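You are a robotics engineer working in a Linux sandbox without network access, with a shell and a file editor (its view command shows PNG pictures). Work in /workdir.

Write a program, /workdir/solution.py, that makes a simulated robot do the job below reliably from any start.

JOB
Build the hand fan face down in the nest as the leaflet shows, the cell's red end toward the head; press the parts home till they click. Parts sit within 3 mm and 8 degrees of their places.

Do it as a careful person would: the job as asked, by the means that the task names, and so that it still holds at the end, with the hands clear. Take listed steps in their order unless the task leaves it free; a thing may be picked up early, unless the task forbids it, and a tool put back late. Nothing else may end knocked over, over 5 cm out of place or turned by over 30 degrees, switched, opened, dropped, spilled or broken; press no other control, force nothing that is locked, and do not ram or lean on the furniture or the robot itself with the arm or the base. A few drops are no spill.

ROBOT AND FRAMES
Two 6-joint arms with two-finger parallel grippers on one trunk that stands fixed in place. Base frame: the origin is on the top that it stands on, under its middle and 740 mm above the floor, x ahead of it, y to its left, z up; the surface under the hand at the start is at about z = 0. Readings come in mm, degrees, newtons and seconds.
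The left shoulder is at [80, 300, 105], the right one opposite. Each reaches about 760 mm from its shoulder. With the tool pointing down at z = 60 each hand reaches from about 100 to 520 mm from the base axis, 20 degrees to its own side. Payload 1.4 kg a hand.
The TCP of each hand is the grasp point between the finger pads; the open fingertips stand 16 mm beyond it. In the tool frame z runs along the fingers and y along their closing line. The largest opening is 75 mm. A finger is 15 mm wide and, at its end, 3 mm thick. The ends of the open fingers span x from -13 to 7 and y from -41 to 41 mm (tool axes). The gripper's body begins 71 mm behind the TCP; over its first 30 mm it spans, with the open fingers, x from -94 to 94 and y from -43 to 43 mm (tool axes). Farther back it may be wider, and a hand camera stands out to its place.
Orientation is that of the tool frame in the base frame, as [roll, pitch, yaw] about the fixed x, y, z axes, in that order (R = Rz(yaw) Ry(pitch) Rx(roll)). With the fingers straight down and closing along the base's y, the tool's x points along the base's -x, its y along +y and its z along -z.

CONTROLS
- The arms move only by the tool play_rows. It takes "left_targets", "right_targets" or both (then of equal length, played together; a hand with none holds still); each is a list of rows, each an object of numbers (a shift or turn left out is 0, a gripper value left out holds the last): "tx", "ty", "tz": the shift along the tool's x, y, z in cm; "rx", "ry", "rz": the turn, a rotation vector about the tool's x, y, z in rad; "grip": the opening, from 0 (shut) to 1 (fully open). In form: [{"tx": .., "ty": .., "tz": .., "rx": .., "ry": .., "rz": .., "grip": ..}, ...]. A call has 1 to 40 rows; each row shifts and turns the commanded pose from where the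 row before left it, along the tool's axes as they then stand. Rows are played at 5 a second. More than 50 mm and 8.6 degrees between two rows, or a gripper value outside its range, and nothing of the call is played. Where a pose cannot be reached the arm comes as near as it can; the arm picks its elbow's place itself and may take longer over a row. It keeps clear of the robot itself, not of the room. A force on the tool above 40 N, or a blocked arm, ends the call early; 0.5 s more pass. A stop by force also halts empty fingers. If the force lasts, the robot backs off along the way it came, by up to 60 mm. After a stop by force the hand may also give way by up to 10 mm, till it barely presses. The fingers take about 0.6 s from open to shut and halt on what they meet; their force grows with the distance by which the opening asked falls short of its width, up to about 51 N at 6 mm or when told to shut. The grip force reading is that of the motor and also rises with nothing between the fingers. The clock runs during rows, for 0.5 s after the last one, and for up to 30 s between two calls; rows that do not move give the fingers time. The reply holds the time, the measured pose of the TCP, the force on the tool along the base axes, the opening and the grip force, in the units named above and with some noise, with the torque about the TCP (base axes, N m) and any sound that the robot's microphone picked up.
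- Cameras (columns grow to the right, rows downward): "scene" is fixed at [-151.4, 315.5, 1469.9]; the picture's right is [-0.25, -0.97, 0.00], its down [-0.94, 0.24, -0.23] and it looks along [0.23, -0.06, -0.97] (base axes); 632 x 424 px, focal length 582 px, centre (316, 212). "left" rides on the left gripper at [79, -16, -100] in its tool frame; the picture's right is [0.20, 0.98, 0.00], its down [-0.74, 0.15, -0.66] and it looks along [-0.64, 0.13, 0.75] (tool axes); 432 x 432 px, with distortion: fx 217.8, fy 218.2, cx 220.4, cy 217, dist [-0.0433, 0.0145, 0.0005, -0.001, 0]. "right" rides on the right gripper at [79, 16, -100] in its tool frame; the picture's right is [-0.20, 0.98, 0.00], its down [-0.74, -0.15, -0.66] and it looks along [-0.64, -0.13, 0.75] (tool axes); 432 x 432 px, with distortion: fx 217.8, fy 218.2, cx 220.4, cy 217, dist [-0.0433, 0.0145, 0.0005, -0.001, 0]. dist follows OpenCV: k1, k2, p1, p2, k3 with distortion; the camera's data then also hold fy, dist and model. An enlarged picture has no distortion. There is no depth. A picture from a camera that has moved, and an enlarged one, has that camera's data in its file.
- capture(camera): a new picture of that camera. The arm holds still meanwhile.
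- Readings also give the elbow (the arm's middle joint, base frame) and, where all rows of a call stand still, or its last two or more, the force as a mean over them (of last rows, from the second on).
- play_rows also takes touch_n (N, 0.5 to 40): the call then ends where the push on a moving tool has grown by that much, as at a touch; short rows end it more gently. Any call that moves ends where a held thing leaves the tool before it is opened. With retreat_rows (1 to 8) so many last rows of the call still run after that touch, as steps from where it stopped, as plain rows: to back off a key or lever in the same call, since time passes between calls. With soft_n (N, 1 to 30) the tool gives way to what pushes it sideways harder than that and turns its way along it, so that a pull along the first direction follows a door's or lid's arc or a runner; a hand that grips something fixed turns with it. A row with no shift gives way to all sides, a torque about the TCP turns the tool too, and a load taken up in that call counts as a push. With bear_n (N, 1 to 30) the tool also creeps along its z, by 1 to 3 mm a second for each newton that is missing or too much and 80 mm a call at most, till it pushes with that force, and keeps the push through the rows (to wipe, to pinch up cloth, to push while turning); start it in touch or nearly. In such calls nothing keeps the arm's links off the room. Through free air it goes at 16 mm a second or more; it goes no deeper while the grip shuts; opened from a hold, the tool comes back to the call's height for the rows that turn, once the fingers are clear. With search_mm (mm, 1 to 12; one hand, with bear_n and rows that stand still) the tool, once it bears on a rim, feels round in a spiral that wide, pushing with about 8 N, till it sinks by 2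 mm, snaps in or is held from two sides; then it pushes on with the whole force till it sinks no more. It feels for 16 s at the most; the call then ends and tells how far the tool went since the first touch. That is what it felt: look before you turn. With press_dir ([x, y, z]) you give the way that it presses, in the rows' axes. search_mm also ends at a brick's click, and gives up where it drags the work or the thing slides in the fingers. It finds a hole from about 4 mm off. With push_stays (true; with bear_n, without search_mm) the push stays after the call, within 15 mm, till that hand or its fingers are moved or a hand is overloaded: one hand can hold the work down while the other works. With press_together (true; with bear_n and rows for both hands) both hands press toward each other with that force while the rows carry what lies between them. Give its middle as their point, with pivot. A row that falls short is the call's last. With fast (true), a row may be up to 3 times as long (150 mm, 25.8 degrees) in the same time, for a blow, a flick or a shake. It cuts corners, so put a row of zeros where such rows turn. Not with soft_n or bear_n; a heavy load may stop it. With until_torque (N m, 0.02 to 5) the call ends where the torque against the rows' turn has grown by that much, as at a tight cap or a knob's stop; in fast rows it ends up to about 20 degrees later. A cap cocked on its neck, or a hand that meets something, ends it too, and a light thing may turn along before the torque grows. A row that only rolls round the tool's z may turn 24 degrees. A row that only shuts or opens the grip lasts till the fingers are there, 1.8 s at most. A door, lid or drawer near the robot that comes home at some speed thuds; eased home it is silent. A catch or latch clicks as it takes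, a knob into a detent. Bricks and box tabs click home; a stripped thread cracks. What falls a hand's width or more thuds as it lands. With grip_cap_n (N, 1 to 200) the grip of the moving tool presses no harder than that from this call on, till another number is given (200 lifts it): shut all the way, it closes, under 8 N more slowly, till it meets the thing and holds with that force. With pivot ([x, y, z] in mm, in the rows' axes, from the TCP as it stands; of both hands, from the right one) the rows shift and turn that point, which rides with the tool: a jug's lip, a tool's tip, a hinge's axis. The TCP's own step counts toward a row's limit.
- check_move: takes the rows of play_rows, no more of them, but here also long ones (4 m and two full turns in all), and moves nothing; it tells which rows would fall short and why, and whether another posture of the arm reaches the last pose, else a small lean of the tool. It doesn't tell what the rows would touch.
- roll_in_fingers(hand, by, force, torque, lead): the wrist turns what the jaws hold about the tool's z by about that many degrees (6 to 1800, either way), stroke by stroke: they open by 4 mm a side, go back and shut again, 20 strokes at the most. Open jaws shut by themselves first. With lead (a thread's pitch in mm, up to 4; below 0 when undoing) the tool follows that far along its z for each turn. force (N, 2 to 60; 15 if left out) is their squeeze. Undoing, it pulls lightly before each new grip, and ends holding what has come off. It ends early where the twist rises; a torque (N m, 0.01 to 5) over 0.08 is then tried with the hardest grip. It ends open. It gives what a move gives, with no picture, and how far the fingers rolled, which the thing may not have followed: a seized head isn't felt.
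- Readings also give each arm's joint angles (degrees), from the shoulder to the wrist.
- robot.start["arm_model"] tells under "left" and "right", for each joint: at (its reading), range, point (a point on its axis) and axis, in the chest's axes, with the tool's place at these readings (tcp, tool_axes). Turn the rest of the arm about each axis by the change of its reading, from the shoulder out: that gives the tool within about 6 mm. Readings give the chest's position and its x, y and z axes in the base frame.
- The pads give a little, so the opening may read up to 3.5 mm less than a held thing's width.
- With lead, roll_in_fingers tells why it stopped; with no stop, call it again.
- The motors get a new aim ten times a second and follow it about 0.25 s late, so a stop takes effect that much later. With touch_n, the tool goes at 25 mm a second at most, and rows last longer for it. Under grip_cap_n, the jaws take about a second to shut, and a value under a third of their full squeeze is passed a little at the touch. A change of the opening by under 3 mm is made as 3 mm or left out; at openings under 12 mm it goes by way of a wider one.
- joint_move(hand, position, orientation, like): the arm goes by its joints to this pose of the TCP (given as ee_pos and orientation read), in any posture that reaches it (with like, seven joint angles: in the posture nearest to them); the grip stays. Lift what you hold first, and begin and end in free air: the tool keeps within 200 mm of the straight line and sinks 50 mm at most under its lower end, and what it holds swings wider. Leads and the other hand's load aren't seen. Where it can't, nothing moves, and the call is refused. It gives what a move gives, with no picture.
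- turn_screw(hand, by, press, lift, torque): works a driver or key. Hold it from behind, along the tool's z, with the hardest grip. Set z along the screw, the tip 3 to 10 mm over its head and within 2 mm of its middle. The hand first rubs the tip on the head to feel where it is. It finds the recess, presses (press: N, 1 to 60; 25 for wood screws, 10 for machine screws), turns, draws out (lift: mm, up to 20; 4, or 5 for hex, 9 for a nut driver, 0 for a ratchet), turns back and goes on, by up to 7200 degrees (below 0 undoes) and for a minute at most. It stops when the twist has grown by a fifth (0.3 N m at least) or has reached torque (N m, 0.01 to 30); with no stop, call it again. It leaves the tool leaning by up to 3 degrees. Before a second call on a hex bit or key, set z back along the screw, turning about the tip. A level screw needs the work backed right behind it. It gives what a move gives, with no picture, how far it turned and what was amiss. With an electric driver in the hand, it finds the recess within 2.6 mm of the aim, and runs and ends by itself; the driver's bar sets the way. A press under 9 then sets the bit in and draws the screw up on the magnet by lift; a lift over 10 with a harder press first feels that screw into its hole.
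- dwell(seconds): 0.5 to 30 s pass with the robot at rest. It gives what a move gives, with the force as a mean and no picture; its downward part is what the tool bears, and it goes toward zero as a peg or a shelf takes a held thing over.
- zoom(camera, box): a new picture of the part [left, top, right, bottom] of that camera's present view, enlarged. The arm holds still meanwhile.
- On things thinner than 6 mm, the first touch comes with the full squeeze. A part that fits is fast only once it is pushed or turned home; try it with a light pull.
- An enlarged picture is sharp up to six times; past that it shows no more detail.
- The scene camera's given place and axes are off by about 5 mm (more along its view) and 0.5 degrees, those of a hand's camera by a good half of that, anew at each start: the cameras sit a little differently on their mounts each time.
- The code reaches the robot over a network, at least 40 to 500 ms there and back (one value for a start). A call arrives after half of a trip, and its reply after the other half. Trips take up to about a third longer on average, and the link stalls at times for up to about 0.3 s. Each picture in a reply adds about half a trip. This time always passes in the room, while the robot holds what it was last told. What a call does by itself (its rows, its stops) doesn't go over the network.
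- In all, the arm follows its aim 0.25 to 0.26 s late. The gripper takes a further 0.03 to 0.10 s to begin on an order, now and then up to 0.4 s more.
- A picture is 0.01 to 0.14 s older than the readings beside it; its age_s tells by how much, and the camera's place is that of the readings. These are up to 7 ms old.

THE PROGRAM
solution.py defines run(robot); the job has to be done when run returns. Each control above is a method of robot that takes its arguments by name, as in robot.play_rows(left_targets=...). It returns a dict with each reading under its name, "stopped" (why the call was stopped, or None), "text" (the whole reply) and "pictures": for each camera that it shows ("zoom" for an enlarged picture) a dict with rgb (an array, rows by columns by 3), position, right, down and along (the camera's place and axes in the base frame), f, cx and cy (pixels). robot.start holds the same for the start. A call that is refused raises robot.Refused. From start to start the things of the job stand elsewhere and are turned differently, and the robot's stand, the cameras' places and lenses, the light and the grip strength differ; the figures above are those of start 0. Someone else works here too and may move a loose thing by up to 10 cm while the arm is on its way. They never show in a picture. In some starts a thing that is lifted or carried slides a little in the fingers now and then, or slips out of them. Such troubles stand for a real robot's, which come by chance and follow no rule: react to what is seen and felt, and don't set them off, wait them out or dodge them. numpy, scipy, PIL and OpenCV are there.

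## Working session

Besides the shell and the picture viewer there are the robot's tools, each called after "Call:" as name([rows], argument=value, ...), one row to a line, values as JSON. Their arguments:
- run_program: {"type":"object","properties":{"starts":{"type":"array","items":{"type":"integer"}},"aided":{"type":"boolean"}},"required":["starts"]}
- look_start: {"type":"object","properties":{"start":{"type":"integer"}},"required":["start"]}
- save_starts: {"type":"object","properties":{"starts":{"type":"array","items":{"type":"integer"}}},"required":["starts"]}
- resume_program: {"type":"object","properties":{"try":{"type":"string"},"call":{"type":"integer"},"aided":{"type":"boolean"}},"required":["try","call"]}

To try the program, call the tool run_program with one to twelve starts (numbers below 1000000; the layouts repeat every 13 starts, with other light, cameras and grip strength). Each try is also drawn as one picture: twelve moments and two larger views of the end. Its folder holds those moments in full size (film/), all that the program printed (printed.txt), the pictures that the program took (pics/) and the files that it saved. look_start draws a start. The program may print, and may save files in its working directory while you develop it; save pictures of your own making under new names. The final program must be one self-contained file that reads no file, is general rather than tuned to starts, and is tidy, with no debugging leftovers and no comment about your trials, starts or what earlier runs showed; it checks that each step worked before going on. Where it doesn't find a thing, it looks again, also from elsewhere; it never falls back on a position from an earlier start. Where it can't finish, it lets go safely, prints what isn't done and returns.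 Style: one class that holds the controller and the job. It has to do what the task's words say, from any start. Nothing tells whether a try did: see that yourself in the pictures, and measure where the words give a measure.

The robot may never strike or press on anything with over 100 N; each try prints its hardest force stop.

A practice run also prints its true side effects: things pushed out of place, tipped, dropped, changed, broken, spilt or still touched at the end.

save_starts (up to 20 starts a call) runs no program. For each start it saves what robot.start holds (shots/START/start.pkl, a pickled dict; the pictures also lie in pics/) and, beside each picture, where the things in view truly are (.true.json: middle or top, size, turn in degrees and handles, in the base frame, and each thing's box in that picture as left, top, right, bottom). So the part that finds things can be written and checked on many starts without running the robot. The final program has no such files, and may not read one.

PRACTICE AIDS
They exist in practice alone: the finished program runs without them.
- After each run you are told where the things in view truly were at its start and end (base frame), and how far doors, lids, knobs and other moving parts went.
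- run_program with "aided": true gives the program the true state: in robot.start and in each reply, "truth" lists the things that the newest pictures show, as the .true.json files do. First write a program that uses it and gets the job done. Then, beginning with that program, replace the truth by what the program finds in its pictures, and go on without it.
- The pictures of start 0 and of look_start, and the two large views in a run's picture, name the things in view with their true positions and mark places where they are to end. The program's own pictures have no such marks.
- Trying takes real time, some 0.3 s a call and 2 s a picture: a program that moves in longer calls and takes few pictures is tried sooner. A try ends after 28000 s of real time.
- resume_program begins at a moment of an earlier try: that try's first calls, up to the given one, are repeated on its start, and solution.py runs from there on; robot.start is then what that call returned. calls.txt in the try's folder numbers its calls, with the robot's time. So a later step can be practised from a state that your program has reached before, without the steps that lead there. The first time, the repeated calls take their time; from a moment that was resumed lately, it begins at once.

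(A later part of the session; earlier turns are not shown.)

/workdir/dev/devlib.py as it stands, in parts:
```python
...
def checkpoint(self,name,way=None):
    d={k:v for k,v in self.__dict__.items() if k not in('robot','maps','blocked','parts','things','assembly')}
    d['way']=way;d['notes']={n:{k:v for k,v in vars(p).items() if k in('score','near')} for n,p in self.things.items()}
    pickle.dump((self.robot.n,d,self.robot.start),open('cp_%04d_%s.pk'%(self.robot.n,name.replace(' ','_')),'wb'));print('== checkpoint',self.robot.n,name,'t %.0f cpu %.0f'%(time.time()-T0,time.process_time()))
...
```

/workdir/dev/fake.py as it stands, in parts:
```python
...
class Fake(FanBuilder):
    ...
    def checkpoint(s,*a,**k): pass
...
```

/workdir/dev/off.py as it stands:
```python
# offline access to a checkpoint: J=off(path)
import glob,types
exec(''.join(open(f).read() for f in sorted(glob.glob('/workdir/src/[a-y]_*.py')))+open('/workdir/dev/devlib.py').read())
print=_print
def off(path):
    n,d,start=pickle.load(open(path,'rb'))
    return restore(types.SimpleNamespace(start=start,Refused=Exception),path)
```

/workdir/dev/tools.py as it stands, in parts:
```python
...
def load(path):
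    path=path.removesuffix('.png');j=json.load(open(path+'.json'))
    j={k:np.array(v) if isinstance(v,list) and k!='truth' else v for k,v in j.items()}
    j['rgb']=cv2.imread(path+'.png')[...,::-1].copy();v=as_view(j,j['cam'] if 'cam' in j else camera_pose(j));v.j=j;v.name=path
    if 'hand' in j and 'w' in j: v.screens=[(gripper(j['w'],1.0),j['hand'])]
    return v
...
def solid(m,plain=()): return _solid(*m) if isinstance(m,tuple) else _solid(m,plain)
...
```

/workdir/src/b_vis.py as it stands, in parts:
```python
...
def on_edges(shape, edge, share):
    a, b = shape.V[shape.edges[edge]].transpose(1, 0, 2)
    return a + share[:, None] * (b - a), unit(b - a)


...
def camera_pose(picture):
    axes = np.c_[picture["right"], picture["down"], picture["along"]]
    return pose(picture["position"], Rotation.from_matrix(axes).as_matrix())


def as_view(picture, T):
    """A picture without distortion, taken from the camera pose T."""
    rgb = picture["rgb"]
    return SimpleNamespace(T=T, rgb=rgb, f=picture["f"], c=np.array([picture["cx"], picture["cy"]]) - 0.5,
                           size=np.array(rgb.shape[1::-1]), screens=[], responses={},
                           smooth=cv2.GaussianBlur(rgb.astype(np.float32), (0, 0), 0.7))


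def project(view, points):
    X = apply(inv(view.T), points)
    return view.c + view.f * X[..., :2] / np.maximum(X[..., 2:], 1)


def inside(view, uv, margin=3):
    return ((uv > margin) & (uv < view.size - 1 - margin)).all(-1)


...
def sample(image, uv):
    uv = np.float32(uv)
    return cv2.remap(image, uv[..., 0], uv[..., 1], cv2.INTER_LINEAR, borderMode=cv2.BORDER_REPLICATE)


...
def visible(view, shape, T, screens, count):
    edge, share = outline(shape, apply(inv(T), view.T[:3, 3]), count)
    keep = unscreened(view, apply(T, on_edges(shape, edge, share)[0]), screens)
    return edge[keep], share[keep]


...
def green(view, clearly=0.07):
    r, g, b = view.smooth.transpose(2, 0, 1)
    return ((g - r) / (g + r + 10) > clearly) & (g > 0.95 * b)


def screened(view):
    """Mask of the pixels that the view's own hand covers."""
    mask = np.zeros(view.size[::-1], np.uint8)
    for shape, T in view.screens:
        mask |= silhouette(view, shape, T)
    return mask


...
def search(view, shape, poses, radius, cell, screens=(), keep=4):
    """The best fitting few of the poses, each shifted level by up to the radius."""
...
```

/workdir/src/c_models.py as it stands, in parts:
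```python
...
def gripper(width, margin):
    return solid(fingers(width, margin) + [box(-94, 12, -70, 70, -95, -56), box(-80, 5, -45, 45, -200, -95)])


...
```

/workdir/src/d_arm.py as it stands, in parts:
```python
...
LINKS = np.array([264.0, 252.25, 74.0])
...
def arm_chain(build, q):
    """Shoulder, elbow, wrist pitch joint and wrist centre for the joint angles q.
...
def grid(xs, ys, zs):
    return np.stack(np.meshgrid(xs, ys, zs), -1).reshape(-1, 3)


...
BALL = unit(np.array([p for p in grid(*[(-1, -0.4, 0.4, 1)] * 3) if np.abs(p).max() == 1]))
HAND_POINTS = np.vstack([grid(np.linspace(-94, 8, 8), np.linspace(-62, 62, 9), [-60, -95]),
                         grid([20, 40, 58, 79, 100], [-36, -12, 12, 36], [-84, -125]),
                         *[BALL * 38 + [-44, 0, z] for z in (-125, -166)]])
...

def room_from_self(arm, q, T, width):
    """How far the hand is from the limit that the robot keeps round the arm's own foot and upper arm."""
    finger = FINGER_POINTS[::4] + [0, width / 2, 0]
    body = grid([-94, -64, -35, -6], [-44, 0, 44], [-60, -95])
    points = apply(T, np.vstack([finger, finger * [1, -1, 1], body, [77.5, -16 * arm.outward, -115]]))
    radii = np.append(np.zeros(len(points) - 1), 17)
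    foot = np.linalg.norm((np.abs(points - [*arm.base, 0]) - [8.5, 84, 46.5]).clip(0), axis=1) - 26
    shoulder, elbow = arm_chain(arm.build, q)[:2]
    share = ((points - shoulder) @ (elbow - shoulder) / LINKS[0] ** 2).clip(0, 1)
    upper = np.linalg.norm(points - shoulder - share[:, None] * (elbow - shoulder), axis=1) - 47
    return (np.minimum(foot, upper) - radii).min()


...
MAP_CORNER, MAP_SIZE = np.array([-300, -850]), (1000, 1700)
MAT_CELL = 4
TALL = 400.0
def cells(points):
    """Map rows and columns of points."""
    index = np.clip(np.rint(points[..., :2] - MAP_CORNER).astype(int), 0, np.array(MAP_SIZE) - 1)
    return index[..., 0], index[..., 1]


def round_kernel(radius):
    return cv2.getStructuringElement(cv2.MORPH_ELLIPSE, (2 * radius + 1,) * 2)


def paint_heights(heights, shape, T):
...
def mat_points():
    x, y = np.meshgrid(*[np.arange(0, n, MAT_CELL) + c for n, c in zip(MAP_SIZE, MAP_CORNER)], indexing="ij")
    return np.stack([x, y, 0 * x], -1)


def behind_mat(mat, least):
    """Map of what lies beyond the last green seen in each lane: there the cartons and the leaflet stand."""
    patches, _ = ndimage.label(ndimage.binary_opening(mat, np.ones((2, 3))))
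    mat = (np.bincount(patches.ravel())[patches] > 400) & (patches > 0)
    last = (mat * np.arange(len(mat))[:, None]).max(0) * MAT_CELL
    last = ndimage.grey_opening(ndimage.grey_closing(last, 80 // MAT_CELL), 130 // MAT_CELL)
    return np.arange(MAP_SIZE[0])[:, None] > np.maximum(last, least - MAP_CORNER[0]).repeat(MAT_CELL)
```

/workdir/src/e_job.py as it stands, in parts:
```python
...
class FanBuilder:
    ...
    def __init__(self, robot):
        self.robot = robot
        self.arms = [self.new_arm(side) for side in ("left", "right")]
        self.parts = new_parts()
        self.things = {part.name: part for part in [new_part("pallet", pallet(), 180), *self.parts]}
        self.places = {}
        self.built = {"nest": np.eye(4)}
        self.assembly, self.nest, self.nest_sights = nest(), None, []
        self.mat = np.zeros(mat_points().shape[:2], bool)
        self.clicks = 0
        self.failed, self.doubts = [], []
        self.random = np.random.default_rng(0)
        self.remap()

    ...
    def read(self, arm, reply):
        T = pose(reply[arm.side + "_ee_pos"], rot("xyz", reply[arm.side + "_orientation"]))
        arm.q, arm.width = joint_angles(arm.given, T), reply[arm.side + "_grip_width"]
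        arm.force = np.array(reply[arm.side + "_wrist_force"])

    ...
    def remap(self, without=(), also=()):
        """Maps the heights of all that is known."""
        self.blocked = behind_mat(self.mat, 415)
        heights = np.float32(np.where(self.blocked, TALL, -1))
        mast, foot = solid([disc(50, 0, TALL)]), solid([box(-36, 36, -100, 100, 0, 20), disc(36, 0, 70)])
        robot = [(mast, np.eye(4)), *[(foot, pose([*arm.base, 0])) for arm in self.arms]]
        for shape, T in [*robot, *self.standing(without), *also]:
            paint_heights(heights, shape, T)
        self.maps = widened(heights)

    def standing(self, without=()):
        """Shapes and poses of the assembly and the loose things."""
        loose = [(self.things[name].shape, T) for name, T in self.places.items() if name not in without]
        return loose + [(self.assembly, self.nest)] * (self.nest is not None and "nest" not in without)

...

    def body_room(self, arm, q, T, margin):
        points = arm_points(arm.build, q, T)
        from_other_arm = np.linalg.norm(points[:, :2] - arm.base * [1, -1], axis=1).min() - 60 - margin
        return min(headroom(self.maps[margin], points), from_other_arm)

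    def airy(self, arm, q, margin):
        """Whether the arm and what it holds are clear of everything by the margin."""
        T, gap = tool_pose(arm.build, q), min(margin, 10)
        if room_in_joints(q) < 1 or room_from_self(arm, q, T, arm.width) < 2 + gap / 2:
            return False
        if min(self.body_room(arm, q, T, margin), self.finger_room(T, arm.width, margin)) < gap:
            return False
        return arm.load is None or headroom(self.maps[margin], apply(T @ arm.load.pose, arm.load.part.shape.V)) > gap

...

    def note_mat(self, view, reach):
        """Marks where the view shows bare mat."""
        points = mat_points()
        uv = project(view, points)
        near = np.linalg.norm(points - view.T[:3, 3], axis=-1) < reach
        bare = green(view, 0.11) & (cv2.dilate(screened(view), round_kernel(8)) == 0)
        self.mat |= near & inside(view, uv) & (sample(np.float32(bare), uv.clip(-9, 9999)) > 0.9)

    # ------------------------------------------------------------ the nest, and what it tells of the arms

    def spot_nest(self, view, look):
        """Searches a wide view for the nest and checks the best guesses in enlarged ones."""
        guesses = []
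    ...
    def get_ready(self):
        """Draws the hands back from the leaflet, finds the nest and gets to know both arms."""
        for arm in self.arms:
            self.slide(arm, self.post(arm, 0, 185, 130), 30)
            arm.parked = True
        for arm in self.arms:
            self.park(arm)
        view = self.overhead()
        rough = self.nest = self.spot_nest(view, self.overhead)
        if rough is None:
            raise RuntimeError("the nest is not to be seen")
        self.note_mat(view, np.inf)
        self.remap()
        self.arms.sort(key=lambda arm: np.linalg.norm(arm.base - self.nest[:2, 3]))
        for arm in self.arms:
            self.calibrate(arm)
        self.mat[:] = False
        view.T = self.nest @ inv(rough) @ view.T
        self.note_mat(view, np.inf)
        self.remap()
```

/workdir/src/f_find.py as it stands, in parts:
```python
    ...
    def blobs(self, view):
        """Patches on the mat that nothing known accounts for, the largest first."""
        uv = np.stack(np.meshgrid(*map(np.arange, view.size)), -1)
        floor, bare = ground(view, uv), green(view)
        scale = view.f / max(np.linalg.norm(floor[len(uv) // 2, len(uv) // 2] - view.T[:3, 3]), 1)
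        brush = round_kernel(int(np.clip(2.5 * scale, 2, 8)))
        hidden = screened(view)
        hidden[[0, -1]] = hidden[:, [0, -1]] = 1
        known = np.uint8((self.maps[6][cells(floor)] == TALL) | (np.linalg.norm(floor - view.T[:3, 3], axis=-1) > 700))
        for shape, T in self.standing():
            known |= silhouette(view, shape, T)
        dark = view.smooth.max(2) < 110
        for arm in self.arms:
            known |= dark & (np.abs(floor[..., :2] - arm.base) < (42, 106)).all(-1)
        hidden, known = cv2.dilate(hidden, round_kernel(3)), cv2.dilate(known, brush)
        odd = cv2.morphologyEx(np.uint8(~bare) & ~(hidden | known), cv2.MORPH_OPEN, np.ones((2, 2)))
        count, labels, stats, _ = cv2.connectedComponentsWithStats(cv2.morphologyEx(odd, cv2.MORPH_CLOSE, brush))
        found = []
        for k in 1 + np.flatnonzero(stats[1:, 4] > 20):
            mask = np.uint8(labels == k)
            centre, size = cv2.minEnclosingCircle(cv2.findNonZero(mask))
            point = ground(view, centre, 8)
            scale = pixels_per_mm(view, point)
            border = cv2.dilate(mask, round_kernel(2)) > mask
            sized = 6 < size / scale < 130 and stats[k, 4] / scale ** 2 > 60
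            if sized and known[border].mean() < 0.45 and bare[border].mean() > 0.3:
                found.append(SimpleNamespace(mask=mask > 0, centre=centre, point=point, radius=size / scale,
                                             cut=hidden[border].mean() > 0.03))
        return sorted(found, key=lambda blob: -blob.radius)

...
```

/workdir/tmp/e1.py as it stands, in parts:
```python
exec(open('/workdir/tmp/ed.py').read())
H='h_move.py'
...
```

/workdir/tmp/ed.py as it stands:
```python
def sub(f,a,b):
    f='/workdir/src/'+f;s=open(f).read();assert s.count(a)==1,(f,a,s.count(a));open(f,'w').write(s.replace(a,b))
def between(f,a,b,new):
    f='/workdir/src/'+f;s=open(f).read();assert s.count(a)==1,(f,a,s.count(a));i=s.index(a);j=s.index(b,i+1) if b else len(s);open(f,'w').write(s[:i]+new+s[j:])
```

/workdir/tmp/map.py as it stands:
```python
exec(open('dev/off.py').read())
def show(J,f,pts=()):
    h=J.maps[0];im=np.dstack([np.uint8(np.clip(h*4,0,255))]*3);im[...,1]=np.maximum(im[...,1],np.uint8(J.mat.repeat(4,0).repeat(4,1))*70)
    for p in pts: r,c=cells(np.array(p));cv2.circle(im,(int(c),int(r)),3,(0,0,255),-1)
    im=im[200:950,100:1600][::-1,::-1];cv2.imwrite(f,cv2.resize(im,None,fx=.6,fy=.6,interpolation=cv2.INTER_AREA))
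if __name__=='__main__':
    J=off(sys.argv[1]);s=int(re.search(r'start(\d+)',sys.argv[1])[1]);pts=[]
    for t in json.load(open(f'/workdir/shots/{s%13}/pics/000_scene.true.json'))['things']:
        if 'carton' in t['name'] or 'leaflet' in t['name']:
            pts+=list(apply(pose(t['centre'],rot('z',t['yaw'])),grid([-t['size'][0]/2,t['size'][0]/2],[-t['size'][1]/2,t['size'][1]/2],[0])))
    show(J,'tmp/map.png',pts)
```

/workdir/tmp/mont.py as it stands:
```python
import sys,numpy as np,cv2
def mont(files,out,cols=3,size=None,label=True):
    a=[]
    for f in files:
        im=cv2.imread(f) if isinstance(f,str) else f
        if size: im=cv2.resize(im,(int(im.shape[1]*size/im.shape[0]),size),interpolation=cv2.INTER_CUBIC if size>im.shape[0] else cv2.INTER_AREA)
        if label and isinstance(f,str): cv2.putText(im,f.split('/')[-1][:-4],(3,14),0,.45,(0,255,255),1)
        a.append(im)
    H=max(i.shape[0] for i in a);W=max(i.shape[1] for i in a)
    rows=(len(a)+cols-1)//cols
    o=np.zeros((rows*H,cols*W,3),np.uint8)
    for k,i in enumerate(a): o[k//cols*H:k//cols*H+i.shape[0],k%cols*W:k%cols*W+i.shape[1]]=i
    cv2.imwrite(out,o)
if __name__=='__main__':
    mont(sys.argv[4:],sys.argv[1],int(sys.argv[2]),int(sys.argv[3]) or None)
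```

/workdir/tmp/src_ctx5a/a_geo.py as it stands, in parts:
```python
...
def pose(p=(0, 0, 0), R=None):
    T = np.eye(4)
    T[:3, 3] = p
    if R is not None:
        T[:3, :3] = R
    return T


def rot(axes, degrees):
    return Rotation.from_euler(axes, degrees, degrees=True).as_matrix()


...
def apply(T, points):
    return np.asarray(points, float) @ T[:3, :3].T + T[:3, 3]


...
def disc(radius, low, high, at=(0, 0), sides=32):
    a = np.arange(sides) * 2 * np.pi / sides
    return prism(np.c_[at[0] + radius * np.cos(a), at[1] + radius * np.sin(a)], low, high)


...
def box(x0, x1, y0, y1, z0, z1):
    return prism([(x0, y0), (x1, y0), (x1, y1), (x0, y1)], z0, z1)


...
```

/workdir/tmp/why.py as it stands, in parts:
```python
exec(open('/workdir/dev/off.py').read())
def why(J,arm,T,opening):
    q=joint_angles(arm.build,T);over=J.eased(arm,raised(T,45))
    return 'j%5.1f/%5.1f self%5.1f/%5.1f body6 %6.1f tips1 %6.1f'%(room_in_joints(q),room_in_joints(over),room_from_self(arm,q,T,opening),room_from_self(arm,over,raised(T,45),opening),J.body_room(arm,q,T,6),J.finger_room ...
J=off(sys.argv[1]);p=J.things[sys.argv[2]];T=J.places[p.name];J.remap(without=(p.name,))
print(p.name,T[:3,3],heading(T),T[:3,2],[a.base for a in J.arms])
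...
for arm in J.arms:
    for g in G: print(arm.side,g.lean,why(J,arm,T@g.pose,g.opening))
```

View /workdir/tmp/m.png

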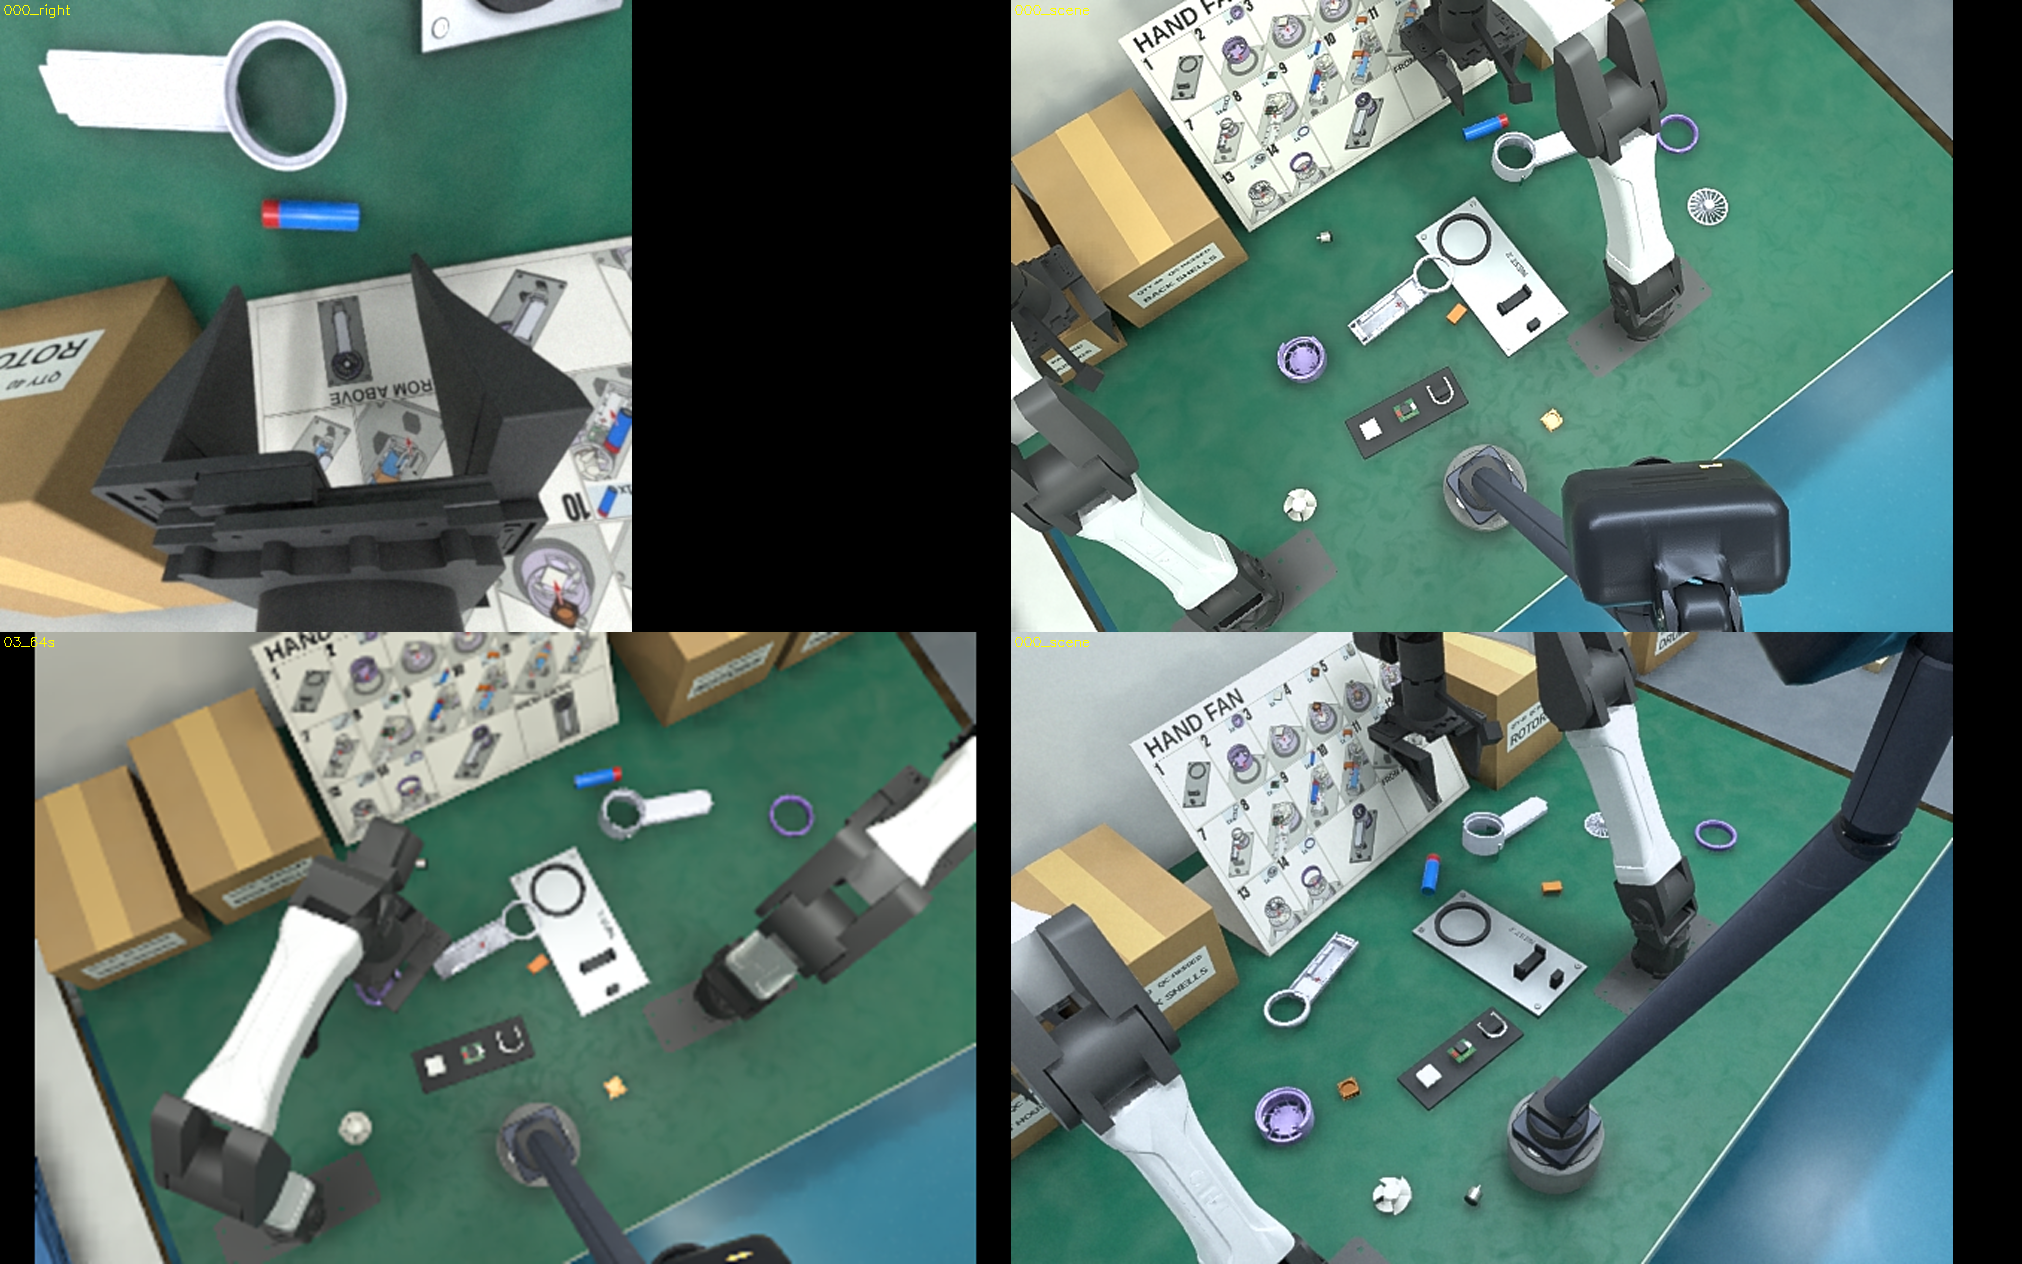

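```bash
cd /workdir && cat > tmp/mast.py <<'EOF'
exec(open('/workdir/dev/off.py').read())
sh=solid([disc(50,0,52),disc(36,52,100),disc(22,100,500)])
out=[]
for s in (3,2,5,7,9,11):
    st=pickle.load(open(f'shots/{s}/start.pkl','rb'));p=st['pictures']['scene'];v=as_view(p,camera_pose(p))
    e,sr=visible(v,sh,np.eye(4),(),900);uv=project(v,on_edges(sh,e,sr)[0])
    c=project(v,np.array([0,0,80.])).astype(int);im=cv2.resize(v.rgb[...,::-1],None,fx=5,fy=5,interpolation=cv2.INTER_CUBIC)
    for q in (uv+.5)*5: cv2.circle(im,tuple(np.int32(q)),1,(0,255,255),-1)
    im=cv2.copyMakeBorder(im,300,300,300,300,0);x,y=c*5+300;out.append(im[y-250:y+250,x-250:x+250])
cv2.imwrite('tmp/m.png',np.vstack([np.hstack(out[:3]),np.hstack(out[3:])]))
EOF
python3 tmp/mast.py
```

```text
(no output)
```

View /workdir/tmp/m.png

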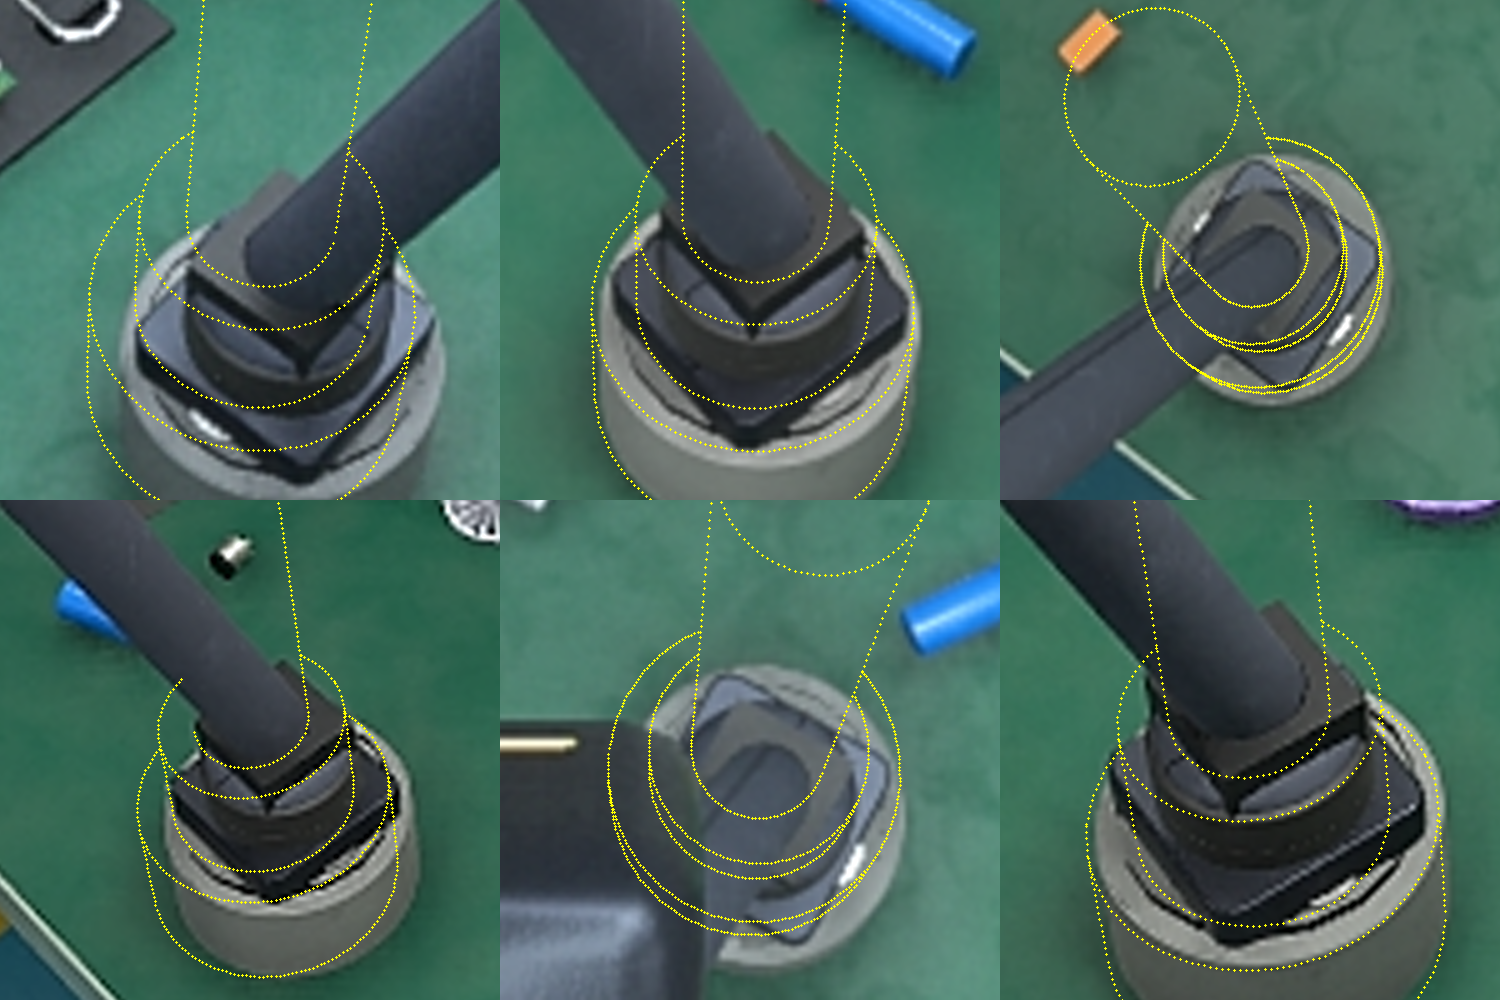

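```bash
cd /workdir && grep -n "blocked\|TALL\|HAND_POINTS\|arm_points\|body_room" src/*.py && cat > tmp/e2.py <<'EOF'
exec(open('/workdir/tmp/ed.py').read())
D='d_arm.py';E='e_job.py'
between(D,'HAND_POINTS = ','def room_from_self','''HAND_POINTS = np.vstack([grid([20, 40, 58, 79, 100], [-36, -12, 12, 36], [-84, -125]),
                         *[BALL * 38 + [-44, 0, z] for z in (-125, -166)]])
BODY_POINTS = grid(np.linspace(-94, 8, 8), np.linspace(-1, 1, 9), [-60, -95])


def arm_points(build, q, T, width):
    """Points on the hand's body, the wrist and the forearm."""
    _, elbow, pitch_joint, wrist = arm_chain(build, q)
    outward = np.cross(pitch_joint - wrist, [np.sin(np.radians(q[0])), -np.cos(np.radians(q[0])), 0]) / LINKS[2]
    balls = [wrist + 45 * outward, pitch_joint, *[pitch_joint + (elbow - pitch_joint) * s for s in (0.25, 0.5)]]
    body = BODY_POINTS * [1, max(45, width / 2 + 28), 1]
    return np.vstack([apply(T, HAND_POINTS), apply(T, body), *[BALL * 42 + p for p in balls]])


''')
between(D,'def behind_mat',None,'''def behind_mat(mat, paper, least):
    """Heights beyond the last green seen in each lane: there the cartons stand, and the leaflet that leans back."""
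    patches, _ = ndimage.label(ndimage.binary_opening(mat, np.ones((2, 3))))
    mat = (np.bincount(patches.ravel())[patches] > 400) & (patches > 0)
    last = (mat * np.arange(len(mat))[:, None]).max(0)
    last = ndimage.grey_opening(ndimage.grey_closing(last, 80 // MAT_CELL), 130 // MAT_CELL)
    strip = np.take_along_axis(paper, np.minimum(last + np.arange(1, 6)[:, None], len(mat) - 1), 0).sum(0) > 0
    leaflet = ndimage.binary_erosion(ndimage.binary_opening(ndimage.binary_closing(strip, np.ones(5)), np.ones(60)),
                                     np.ones(9))
    depth = np.arange(MAP_SIZE[0])[:, None] - np.maximum(last * MAT_CELL, least - MAP_CORNER[0]).repeat(MAT_CELL)
    return np.where(depth > 0, np.where(leaflet.repeat(MAT_CELL), np.minimum(15 + 2.8 * depth, TALL), TALL), -1)
''')
sub(E,'''        self.mat = np.zeros(mat_points().shape[:2], bool)
''','''        self.mat, self.paper = (np.zeros(mat_points().shape[:2], kind) for kind in (bool, int))
''')
between(E,'        self.blocked = behind_mat','        self.maps = widened','''        heights = np.float32(behind_mat(self.mat, self.paper, 415))
        paint_heights(heights, solid([disc(53, 0, 68), disc(37, 68, 102), box(-290, 22, -22, 22, 102, TALL)]), np.eye(4))
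        self.no_mat = cv2.dilate(np.uint8(heights > 0), round_kernel(6))
        foot = solid([box(-36, 36, -100, 100, 0, 20), disc(36, 0, 70)])
        for shape, T in [*[(foot, pose([*arm.base, 0])) for arm in self.arms], *self.standing(without), *also]:
            paint_heights(heights, shape, T)
''')
sub(E,'''    def body_room(self, arm, q, T, margin):
        points = arm_points(arm.build, q, T)''','''    def body_room(self, arm, q, T, width, margin):
        points = arm_points(arm.build, q, T, width)''')
sub(E,'self.body_room(arm, q, T, margin), self','self.body_room(arm, q, T, arm.width, margin), self')
sub('g_plan.py','self.body_room(arm, q, T, margin)','self.body_room(arm, q, T, opening, margin)')
sub('f_find.py','known = np.uint8((self.maps[6][cells(floor)] == TALL) | (np.linalg.norm(floor - view.T[:3, 3], axis=-1) > 700))','known = self.no_mat[cells(floor)] | (np.linalg.norm(floor - view.T[:3, 3], axis=-1) > 700)')
between(E,'    def note_mat','    # ----','''    def note_mat(self, view, reach):
        """Marks where the view shows bare mat, and votes on whether the rest is paper or cardboard."""
        points = mat_points()
        uv = project(view, points).clip(-9, 9999)
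        shown = (np.linalg.norm(points - view.T[:3, 3], axis=-1) < reach) & inside(view, uv)
        shown &= sample(np.float32(cv2.dilate(screened(view), round_kernel(8))), uv) == 0
        bare = sample(np.float32(green(view, 0.11)), uv) > 0.9
        r, _, b = sample(view.smooth, uv).transpose(2, 0, 1)
        self.mat |= shown & bare
        self.paper += (shown & ~bare) * np.where(r - b > 0.17 * (r + b), -3, r > 110)

''')
sub(E,'''        self.mat[:] = False
''','''        self.mat[:], self.paper[:] = False, 0
''')
EOF
python3 tmp/e2.py && sed -i "s/'robot','maps','blocked'/'robot','maps','no_mat'/" dev/devlib.py && sed -i 's/J.body_room(arm,q,T,6)/J.body_room(arm,q,T,opening,6)/' tmp/why.py && ls runs/032_start14/my | head -50 | tr '\n' ' '
```

```text
src/d_arm.py:80:HAND_POINTS = np.vstack([grid(np.linspace(-94, 8, 8), np.linspace(-62, 62, 9), [-60, -95]),
src/d_arm.py:85:def arm_points(build, q, T):
src/d_arm.py:90:    return np.vstack([apply(T, HAND_POINTS), *[BALL * 42 + p for p in balls]])
src/d_arm.py:110:TALL = 400.0
src/e_job.py:142:        self.blocked = behind_mat(self.mat, 415)
src/e_job.py:143:        heights = np.float32(np.where(self.blocked, TALL, -1))
src/e_job.py:144:        mast, foot = solid([disc(50, 0, TALL)]), solid([box(-36, 36, -100, 100, 0, 20), disc(36, 0, 70)])
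src/e_job.py:159:    def body_room(self, arm, q, T, margin):
src/e_job.py:160:        points = arm_points(arm.build, q, T)
src/e_job.py:169:        if min(self.body_room(arm, q, T, margin), self.finger_room(T, arm.width, margin)) < gap:
src/f_find.py:12:        known = np.uint8((self.maps[6][cells(floor)] == TALL) | (np.linalg.norm(floor - view.T[:3, 3], axis=-1) > 700))
src/g_plan.py:15:                     if self.body_room(arm, q, T, margin) > 6), 0)
0048_wide.json 0048_wide.png 0049_blob.json 0049_blob.png 0050_blob.json 0050_blob.png 0051_blob.json 0051_blob.png 0053_wide.json 0053_wide.png 0055_wide.json 0055_wide.png 0056_blob.json 0056_blob.png 0058_wide.json 0058_wide.png 0059_blob.json 0059_blob.png 0061_wide.json 0061_wide.png 0062_blob.json 0062_blob.png 0064_wide.json 0064_wide.png 0066_wide.json 0066_wide.png 0068_wide.json 0068_wide.png 0070_wide.json 0070_wide.png 0072_wide.json 0072_wide.png 0074_wide.json 0074_wide.png 0075_blob.json 0075_blob.png 0076_blob.json 0076_blob.png 0078_wide.json 0078_wide.png 0079_blob.json 0079_blob.png 0081_wide.json 0081_wide.png 0082_blob.json 0082_blob.png 0084_wide.json 0084_wide.png 0085_blob.json 0085_blob.png 
```

```bash
cd /workdir && sed -n 1,25p dev/tools.py && cat >> dev/off.py <<'EOF'
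def myview(png):
    j=json.load(open(png[:-4]+'.json'));v=as_view(dict(rgb=cv2.imread(png)[...,::-1],f=j['f'],cx=j['cx'],cy=j['cy']),np.array(j['cam']))
    if 'hand' in j: v.screens=[(gripper(j['w'],1.0),np.array(j['hand']))]
    v.j={k:np.array(x) for k,x in j.items()};return v
EOF
cat > tmp/remat.py <<'EOF'
exec(open('/workdir/tmp/map.py').read().split("if __name__")[0])
ims=[]
for cp in sys.argv[1:]:
    d=os.path.dirname(cp);J=off(cp);J.mat[:]=False
    f=sorted(glob.glob(d+'/pics/*_zoom.json'))[0];p=json.load(open(f));p['rgb']=cv2.imread(f[:-4]+'png')[...,::-1]
    J.note_mat(as_view(p,camera_pose(p)),np.inf)
    for w in sorted(glob.glob(d+'/my/*_wide.png')):
        if int(os.path.basename(w)[:4])<=J.robot.n: J.note_mat(myview(w),650)
    J.remap();J.maps[0]=np.where(J.maps[0]>66,np.minimum(J.maps[0]/6,63),J.maps[0])
    s=int(re.search(r'start(\d+)',cp)[1]);pts=[]
    for t in json.load(open(f'/workdir/shots/{s%13}/pics/000_scene.true.json'))['things']:
        if 'carton' in t['name'] or 'leaflet' in t['name']:
            pts+=list(apply(pose(t['centre'],rot('z',t['yaw'])),grid([-t['size'][0]/2,t['size'][0]/2],[-t['size'][1]/2,t['size'][1]/2],[0])))
    show(J,'tmp/map.png',pts);ims.append(cv2.imread('tmp/map.png')[:300])
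    os.makedirs('tmp/start%d'%s,exist_ok=True);os.chdir('tmp/start%d'%s);J.checkpoint('s');os.chdir('/workdir')
ims+=[ims[0]*0]*(len(ims)%2)
cv2.imwrite('tmp/m.png',np.vstack([np.hstack(ims[k:k+2]) for k in range(0,len(ims),2)]))
EOF
python3 tmp/remat.py runs/03[12]_*/cp_*surveyed.pk
```

```text
import json,glob,sys,pickle,inspect,os,time
for _f in sorted(glob.glob('/workdir/src/[a-d]_*.py')): exec(open(_f).read())
sys.path.insert(0,'/workdir/tmp')
from mont import mont
np.set_printoptions(precision=2,suppress=True,linewidth=170)
def load(path):
    path=path.removesuffix('.png');j=json.load(open(path+'.json'))
    j={k:np.array(v) if isinstance(v,list) and k!='truth' else v for k,v in j.items()}
    j['rgb']=cv2.imread(path+'.png')[...,::-1].copy();v=as_view(j,j['cam'] if 'cam' in j else camera_pose(j));v.j=j;v.name=path
    if 'hand' in j and 'w' in j: v.screens=[(gripper(j['w'],1.0),j['hand'])]
    return v
def truth(s):
    j=json.load(open(f'/workdir/shots/{s%13}/pics/000_scene.true.json'));return {t['name']:t for t in j['things']}
def overlay(v,items,zoom=2,crop=True,count=1500,screens=(),pad=12):
    uvs=[]
    for sh,T in items:
        e,s=visible(v,sh,T,[i for i in items if i[0] is not sh]+list(screens),count); uvs.append(project(v,apply(T,on_edges(sh,e,s)[0])))
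    uv=np.vstack(uvs);lo=np.zeros(2);hi=v.size
    if crop and len(uv): lo=np.maximum(uv.min(0)-pad,0).astype(int);hi=np.minimum(uv.max(0)+pad,v.size).astype(int)
    lo=np.int32(lo);im=v.rgb[lo[1]:hi[1],lo[0]:hi[0],::-1]
    if zoom>20: zoom=zoom/max(im.shape[:2])
    im=cv2.resize(im,None,fx=zoom,fy=zoom,interpolation=cv2.INTER_CUBIC)
    for k,uv in enumerate(uvs):
        for p in (uv-lo+.5)*zoom-.5: cv2.circle(im,tuple(np.int32(p*16)),14,[(0,0,255),(0,255,255),(255,0,255),(255,255,0)][k%4],-1,cv2.LINE_AA,4)
    return im
== checkpoint 122 s t 1 cpu 2
== checkpoint 90 s t 1 cpu 2
== checkpoint 122 s t 2 cpu 3
== checkpoint 118 s t 3 cpu 4
== checkpoint 119 s t 4 cpu 5
== checkpoint 118 s t 5 cpu 5
== checkpoint 88 s t 5 cpu 6
```

View /workdir/tmp/m.png

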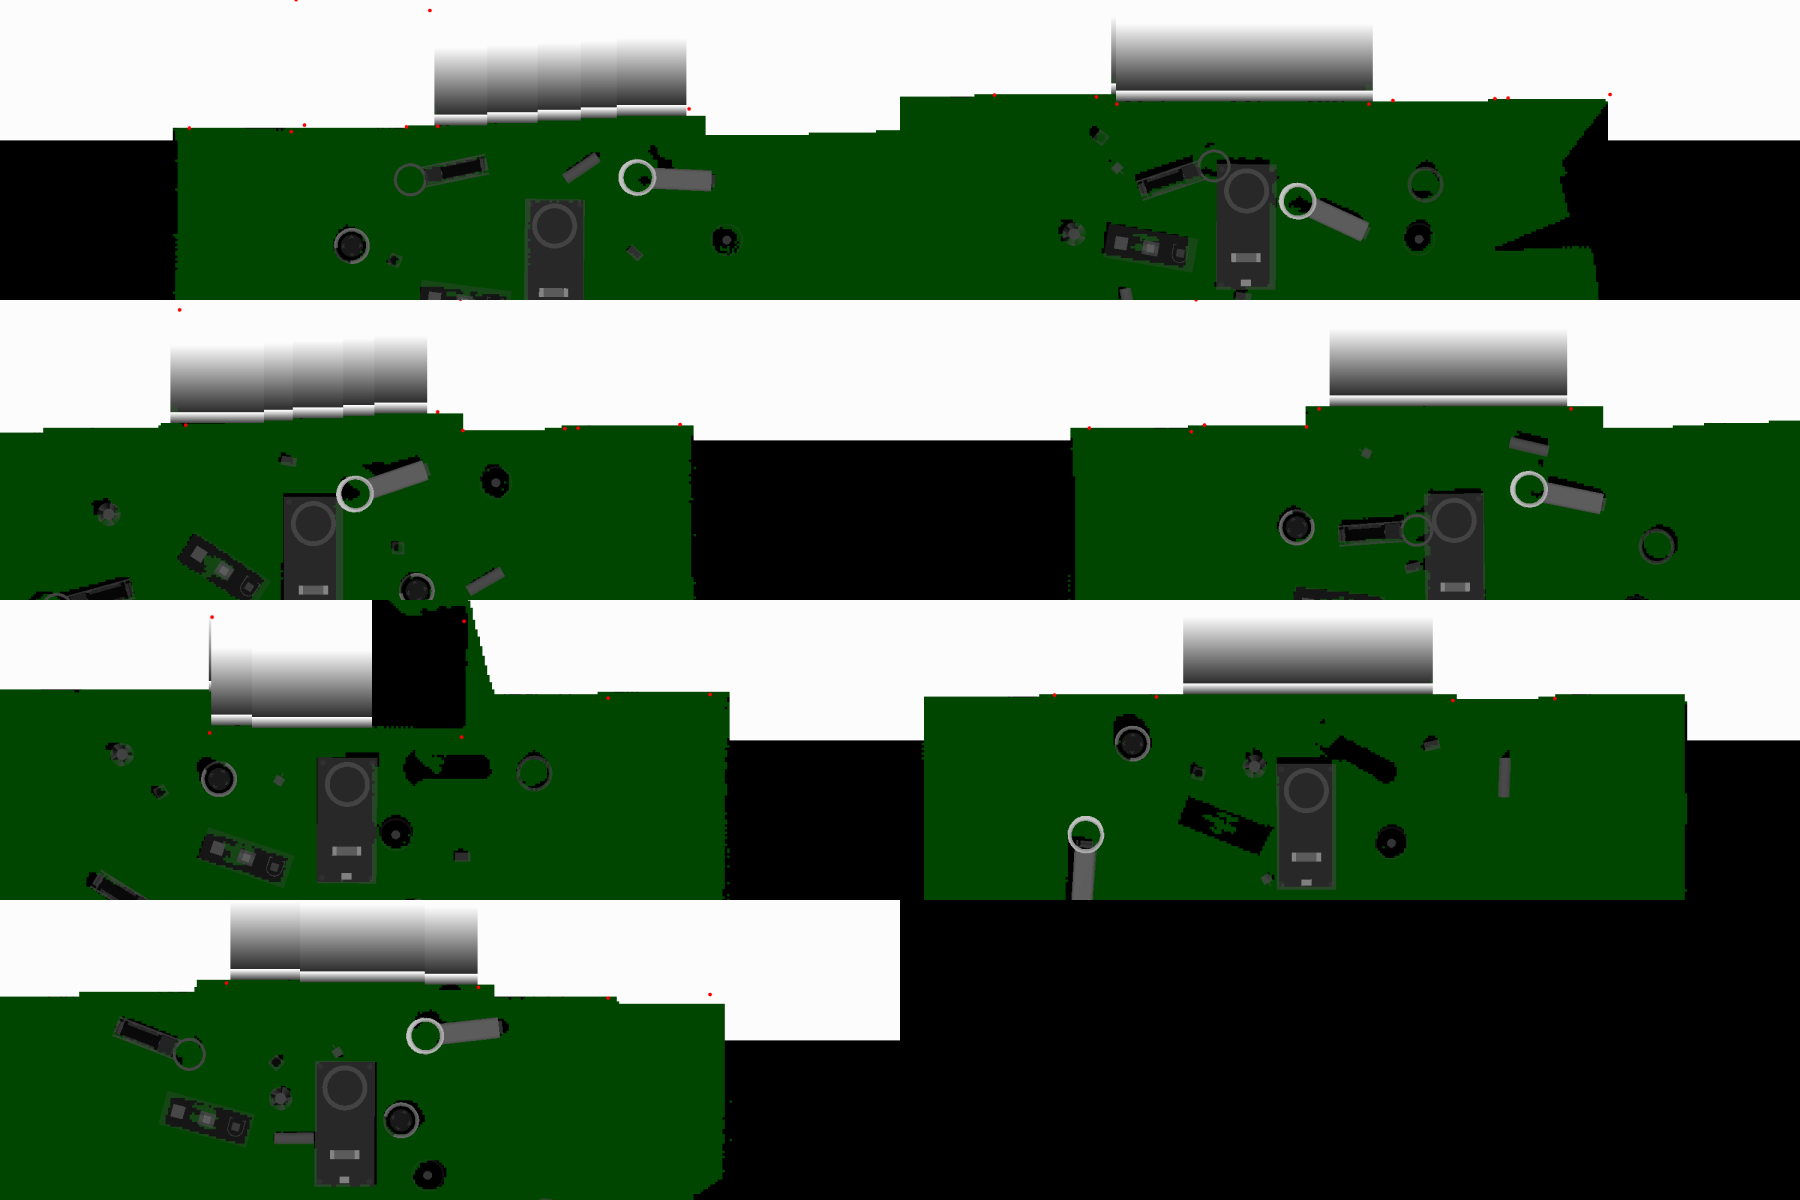

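```bash
cd /workdir && cat > tmp/e3.py <<'EOF'
exec(open('/workdir/tmp/ed.py').read())
D='d_arm.py'
sub(D,'''    last = (mat * np.arange(len(mat))[:, None]).max(0)
''','''    rows = np.arange(len(mat))[:, None]
    bulky = ndimage.grey_opening(~mat & (rows * MAT_CELL > least - MAP_CORNER[0]), 110 // MAT_CELL)
    last = ((mat & ~np.logical_or.accumulate(bulky)) * rows).max(0)
''')
EOF
python3 tmp/e3.py; rm -rf tmp/start*; python3 tmp/remat.py runs/03[12]_*/cp_*surveyed.pk >/dev/null; python3 -c "
import cv2;cv2.imwrite('tmp/m.png',cv2.resize(cv2.imread('tmp/m.png'),None,fx=.6,fy=.6,interpolation=cv2.INTER_AREA))"; python3 dev/fake.py tmp/start{3,14,18}/cp*.pk 0
```

```text
start3 0 cpu 12 housing:Dr detour12:4/3s | tile:Dr | sink:Dr | motor:Rl detour12:3/0s Rr detour12:4/1s Dr | rotor:Dr | frame:Dr | board:Dr | cell:Dr | clamp:Dr | loop:Dr | shell:Dr | grille:Dr | ring:Dr
start14 0 cpu 29 housing:Dr detour12:3/2s | tile:Dr | sink:Dr detour12:3/1s detour12:7/1s | motor:Rr Rl detour12:3/0s detour12:4/5s Dr detour12:3/2s detour12:3/0s | rotor:Rl Dr detour12:4/0s | frame:Rl detour12:3/2s Dr detour12:4/2s detour12:3/1s | board:Dr | cell:Rr Dr | clamp:Rr Dr | loop:Dr | shell:Dr | grille:Dr | ring:Dr detour12:3/0s detour12:3/0s
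start18 0 cpu 10 housing:Dl | tile:Dl | sink:Dl | motor:<<no grasp reaches the motor>> <<no grasp reaches the motor>> <<no grasp reaches the motor>> <<no grasp reaches the motor>> FAIL at [399. 189.] r356 | rotor:Dl | frame:Rl detour12:3/0s Dl | board:Dl | cell:Dl | clamp:Rl Dl | loop:Dl | shell:Rl Dl | grille:Dl | ring:Dl detour12:3/0s
```

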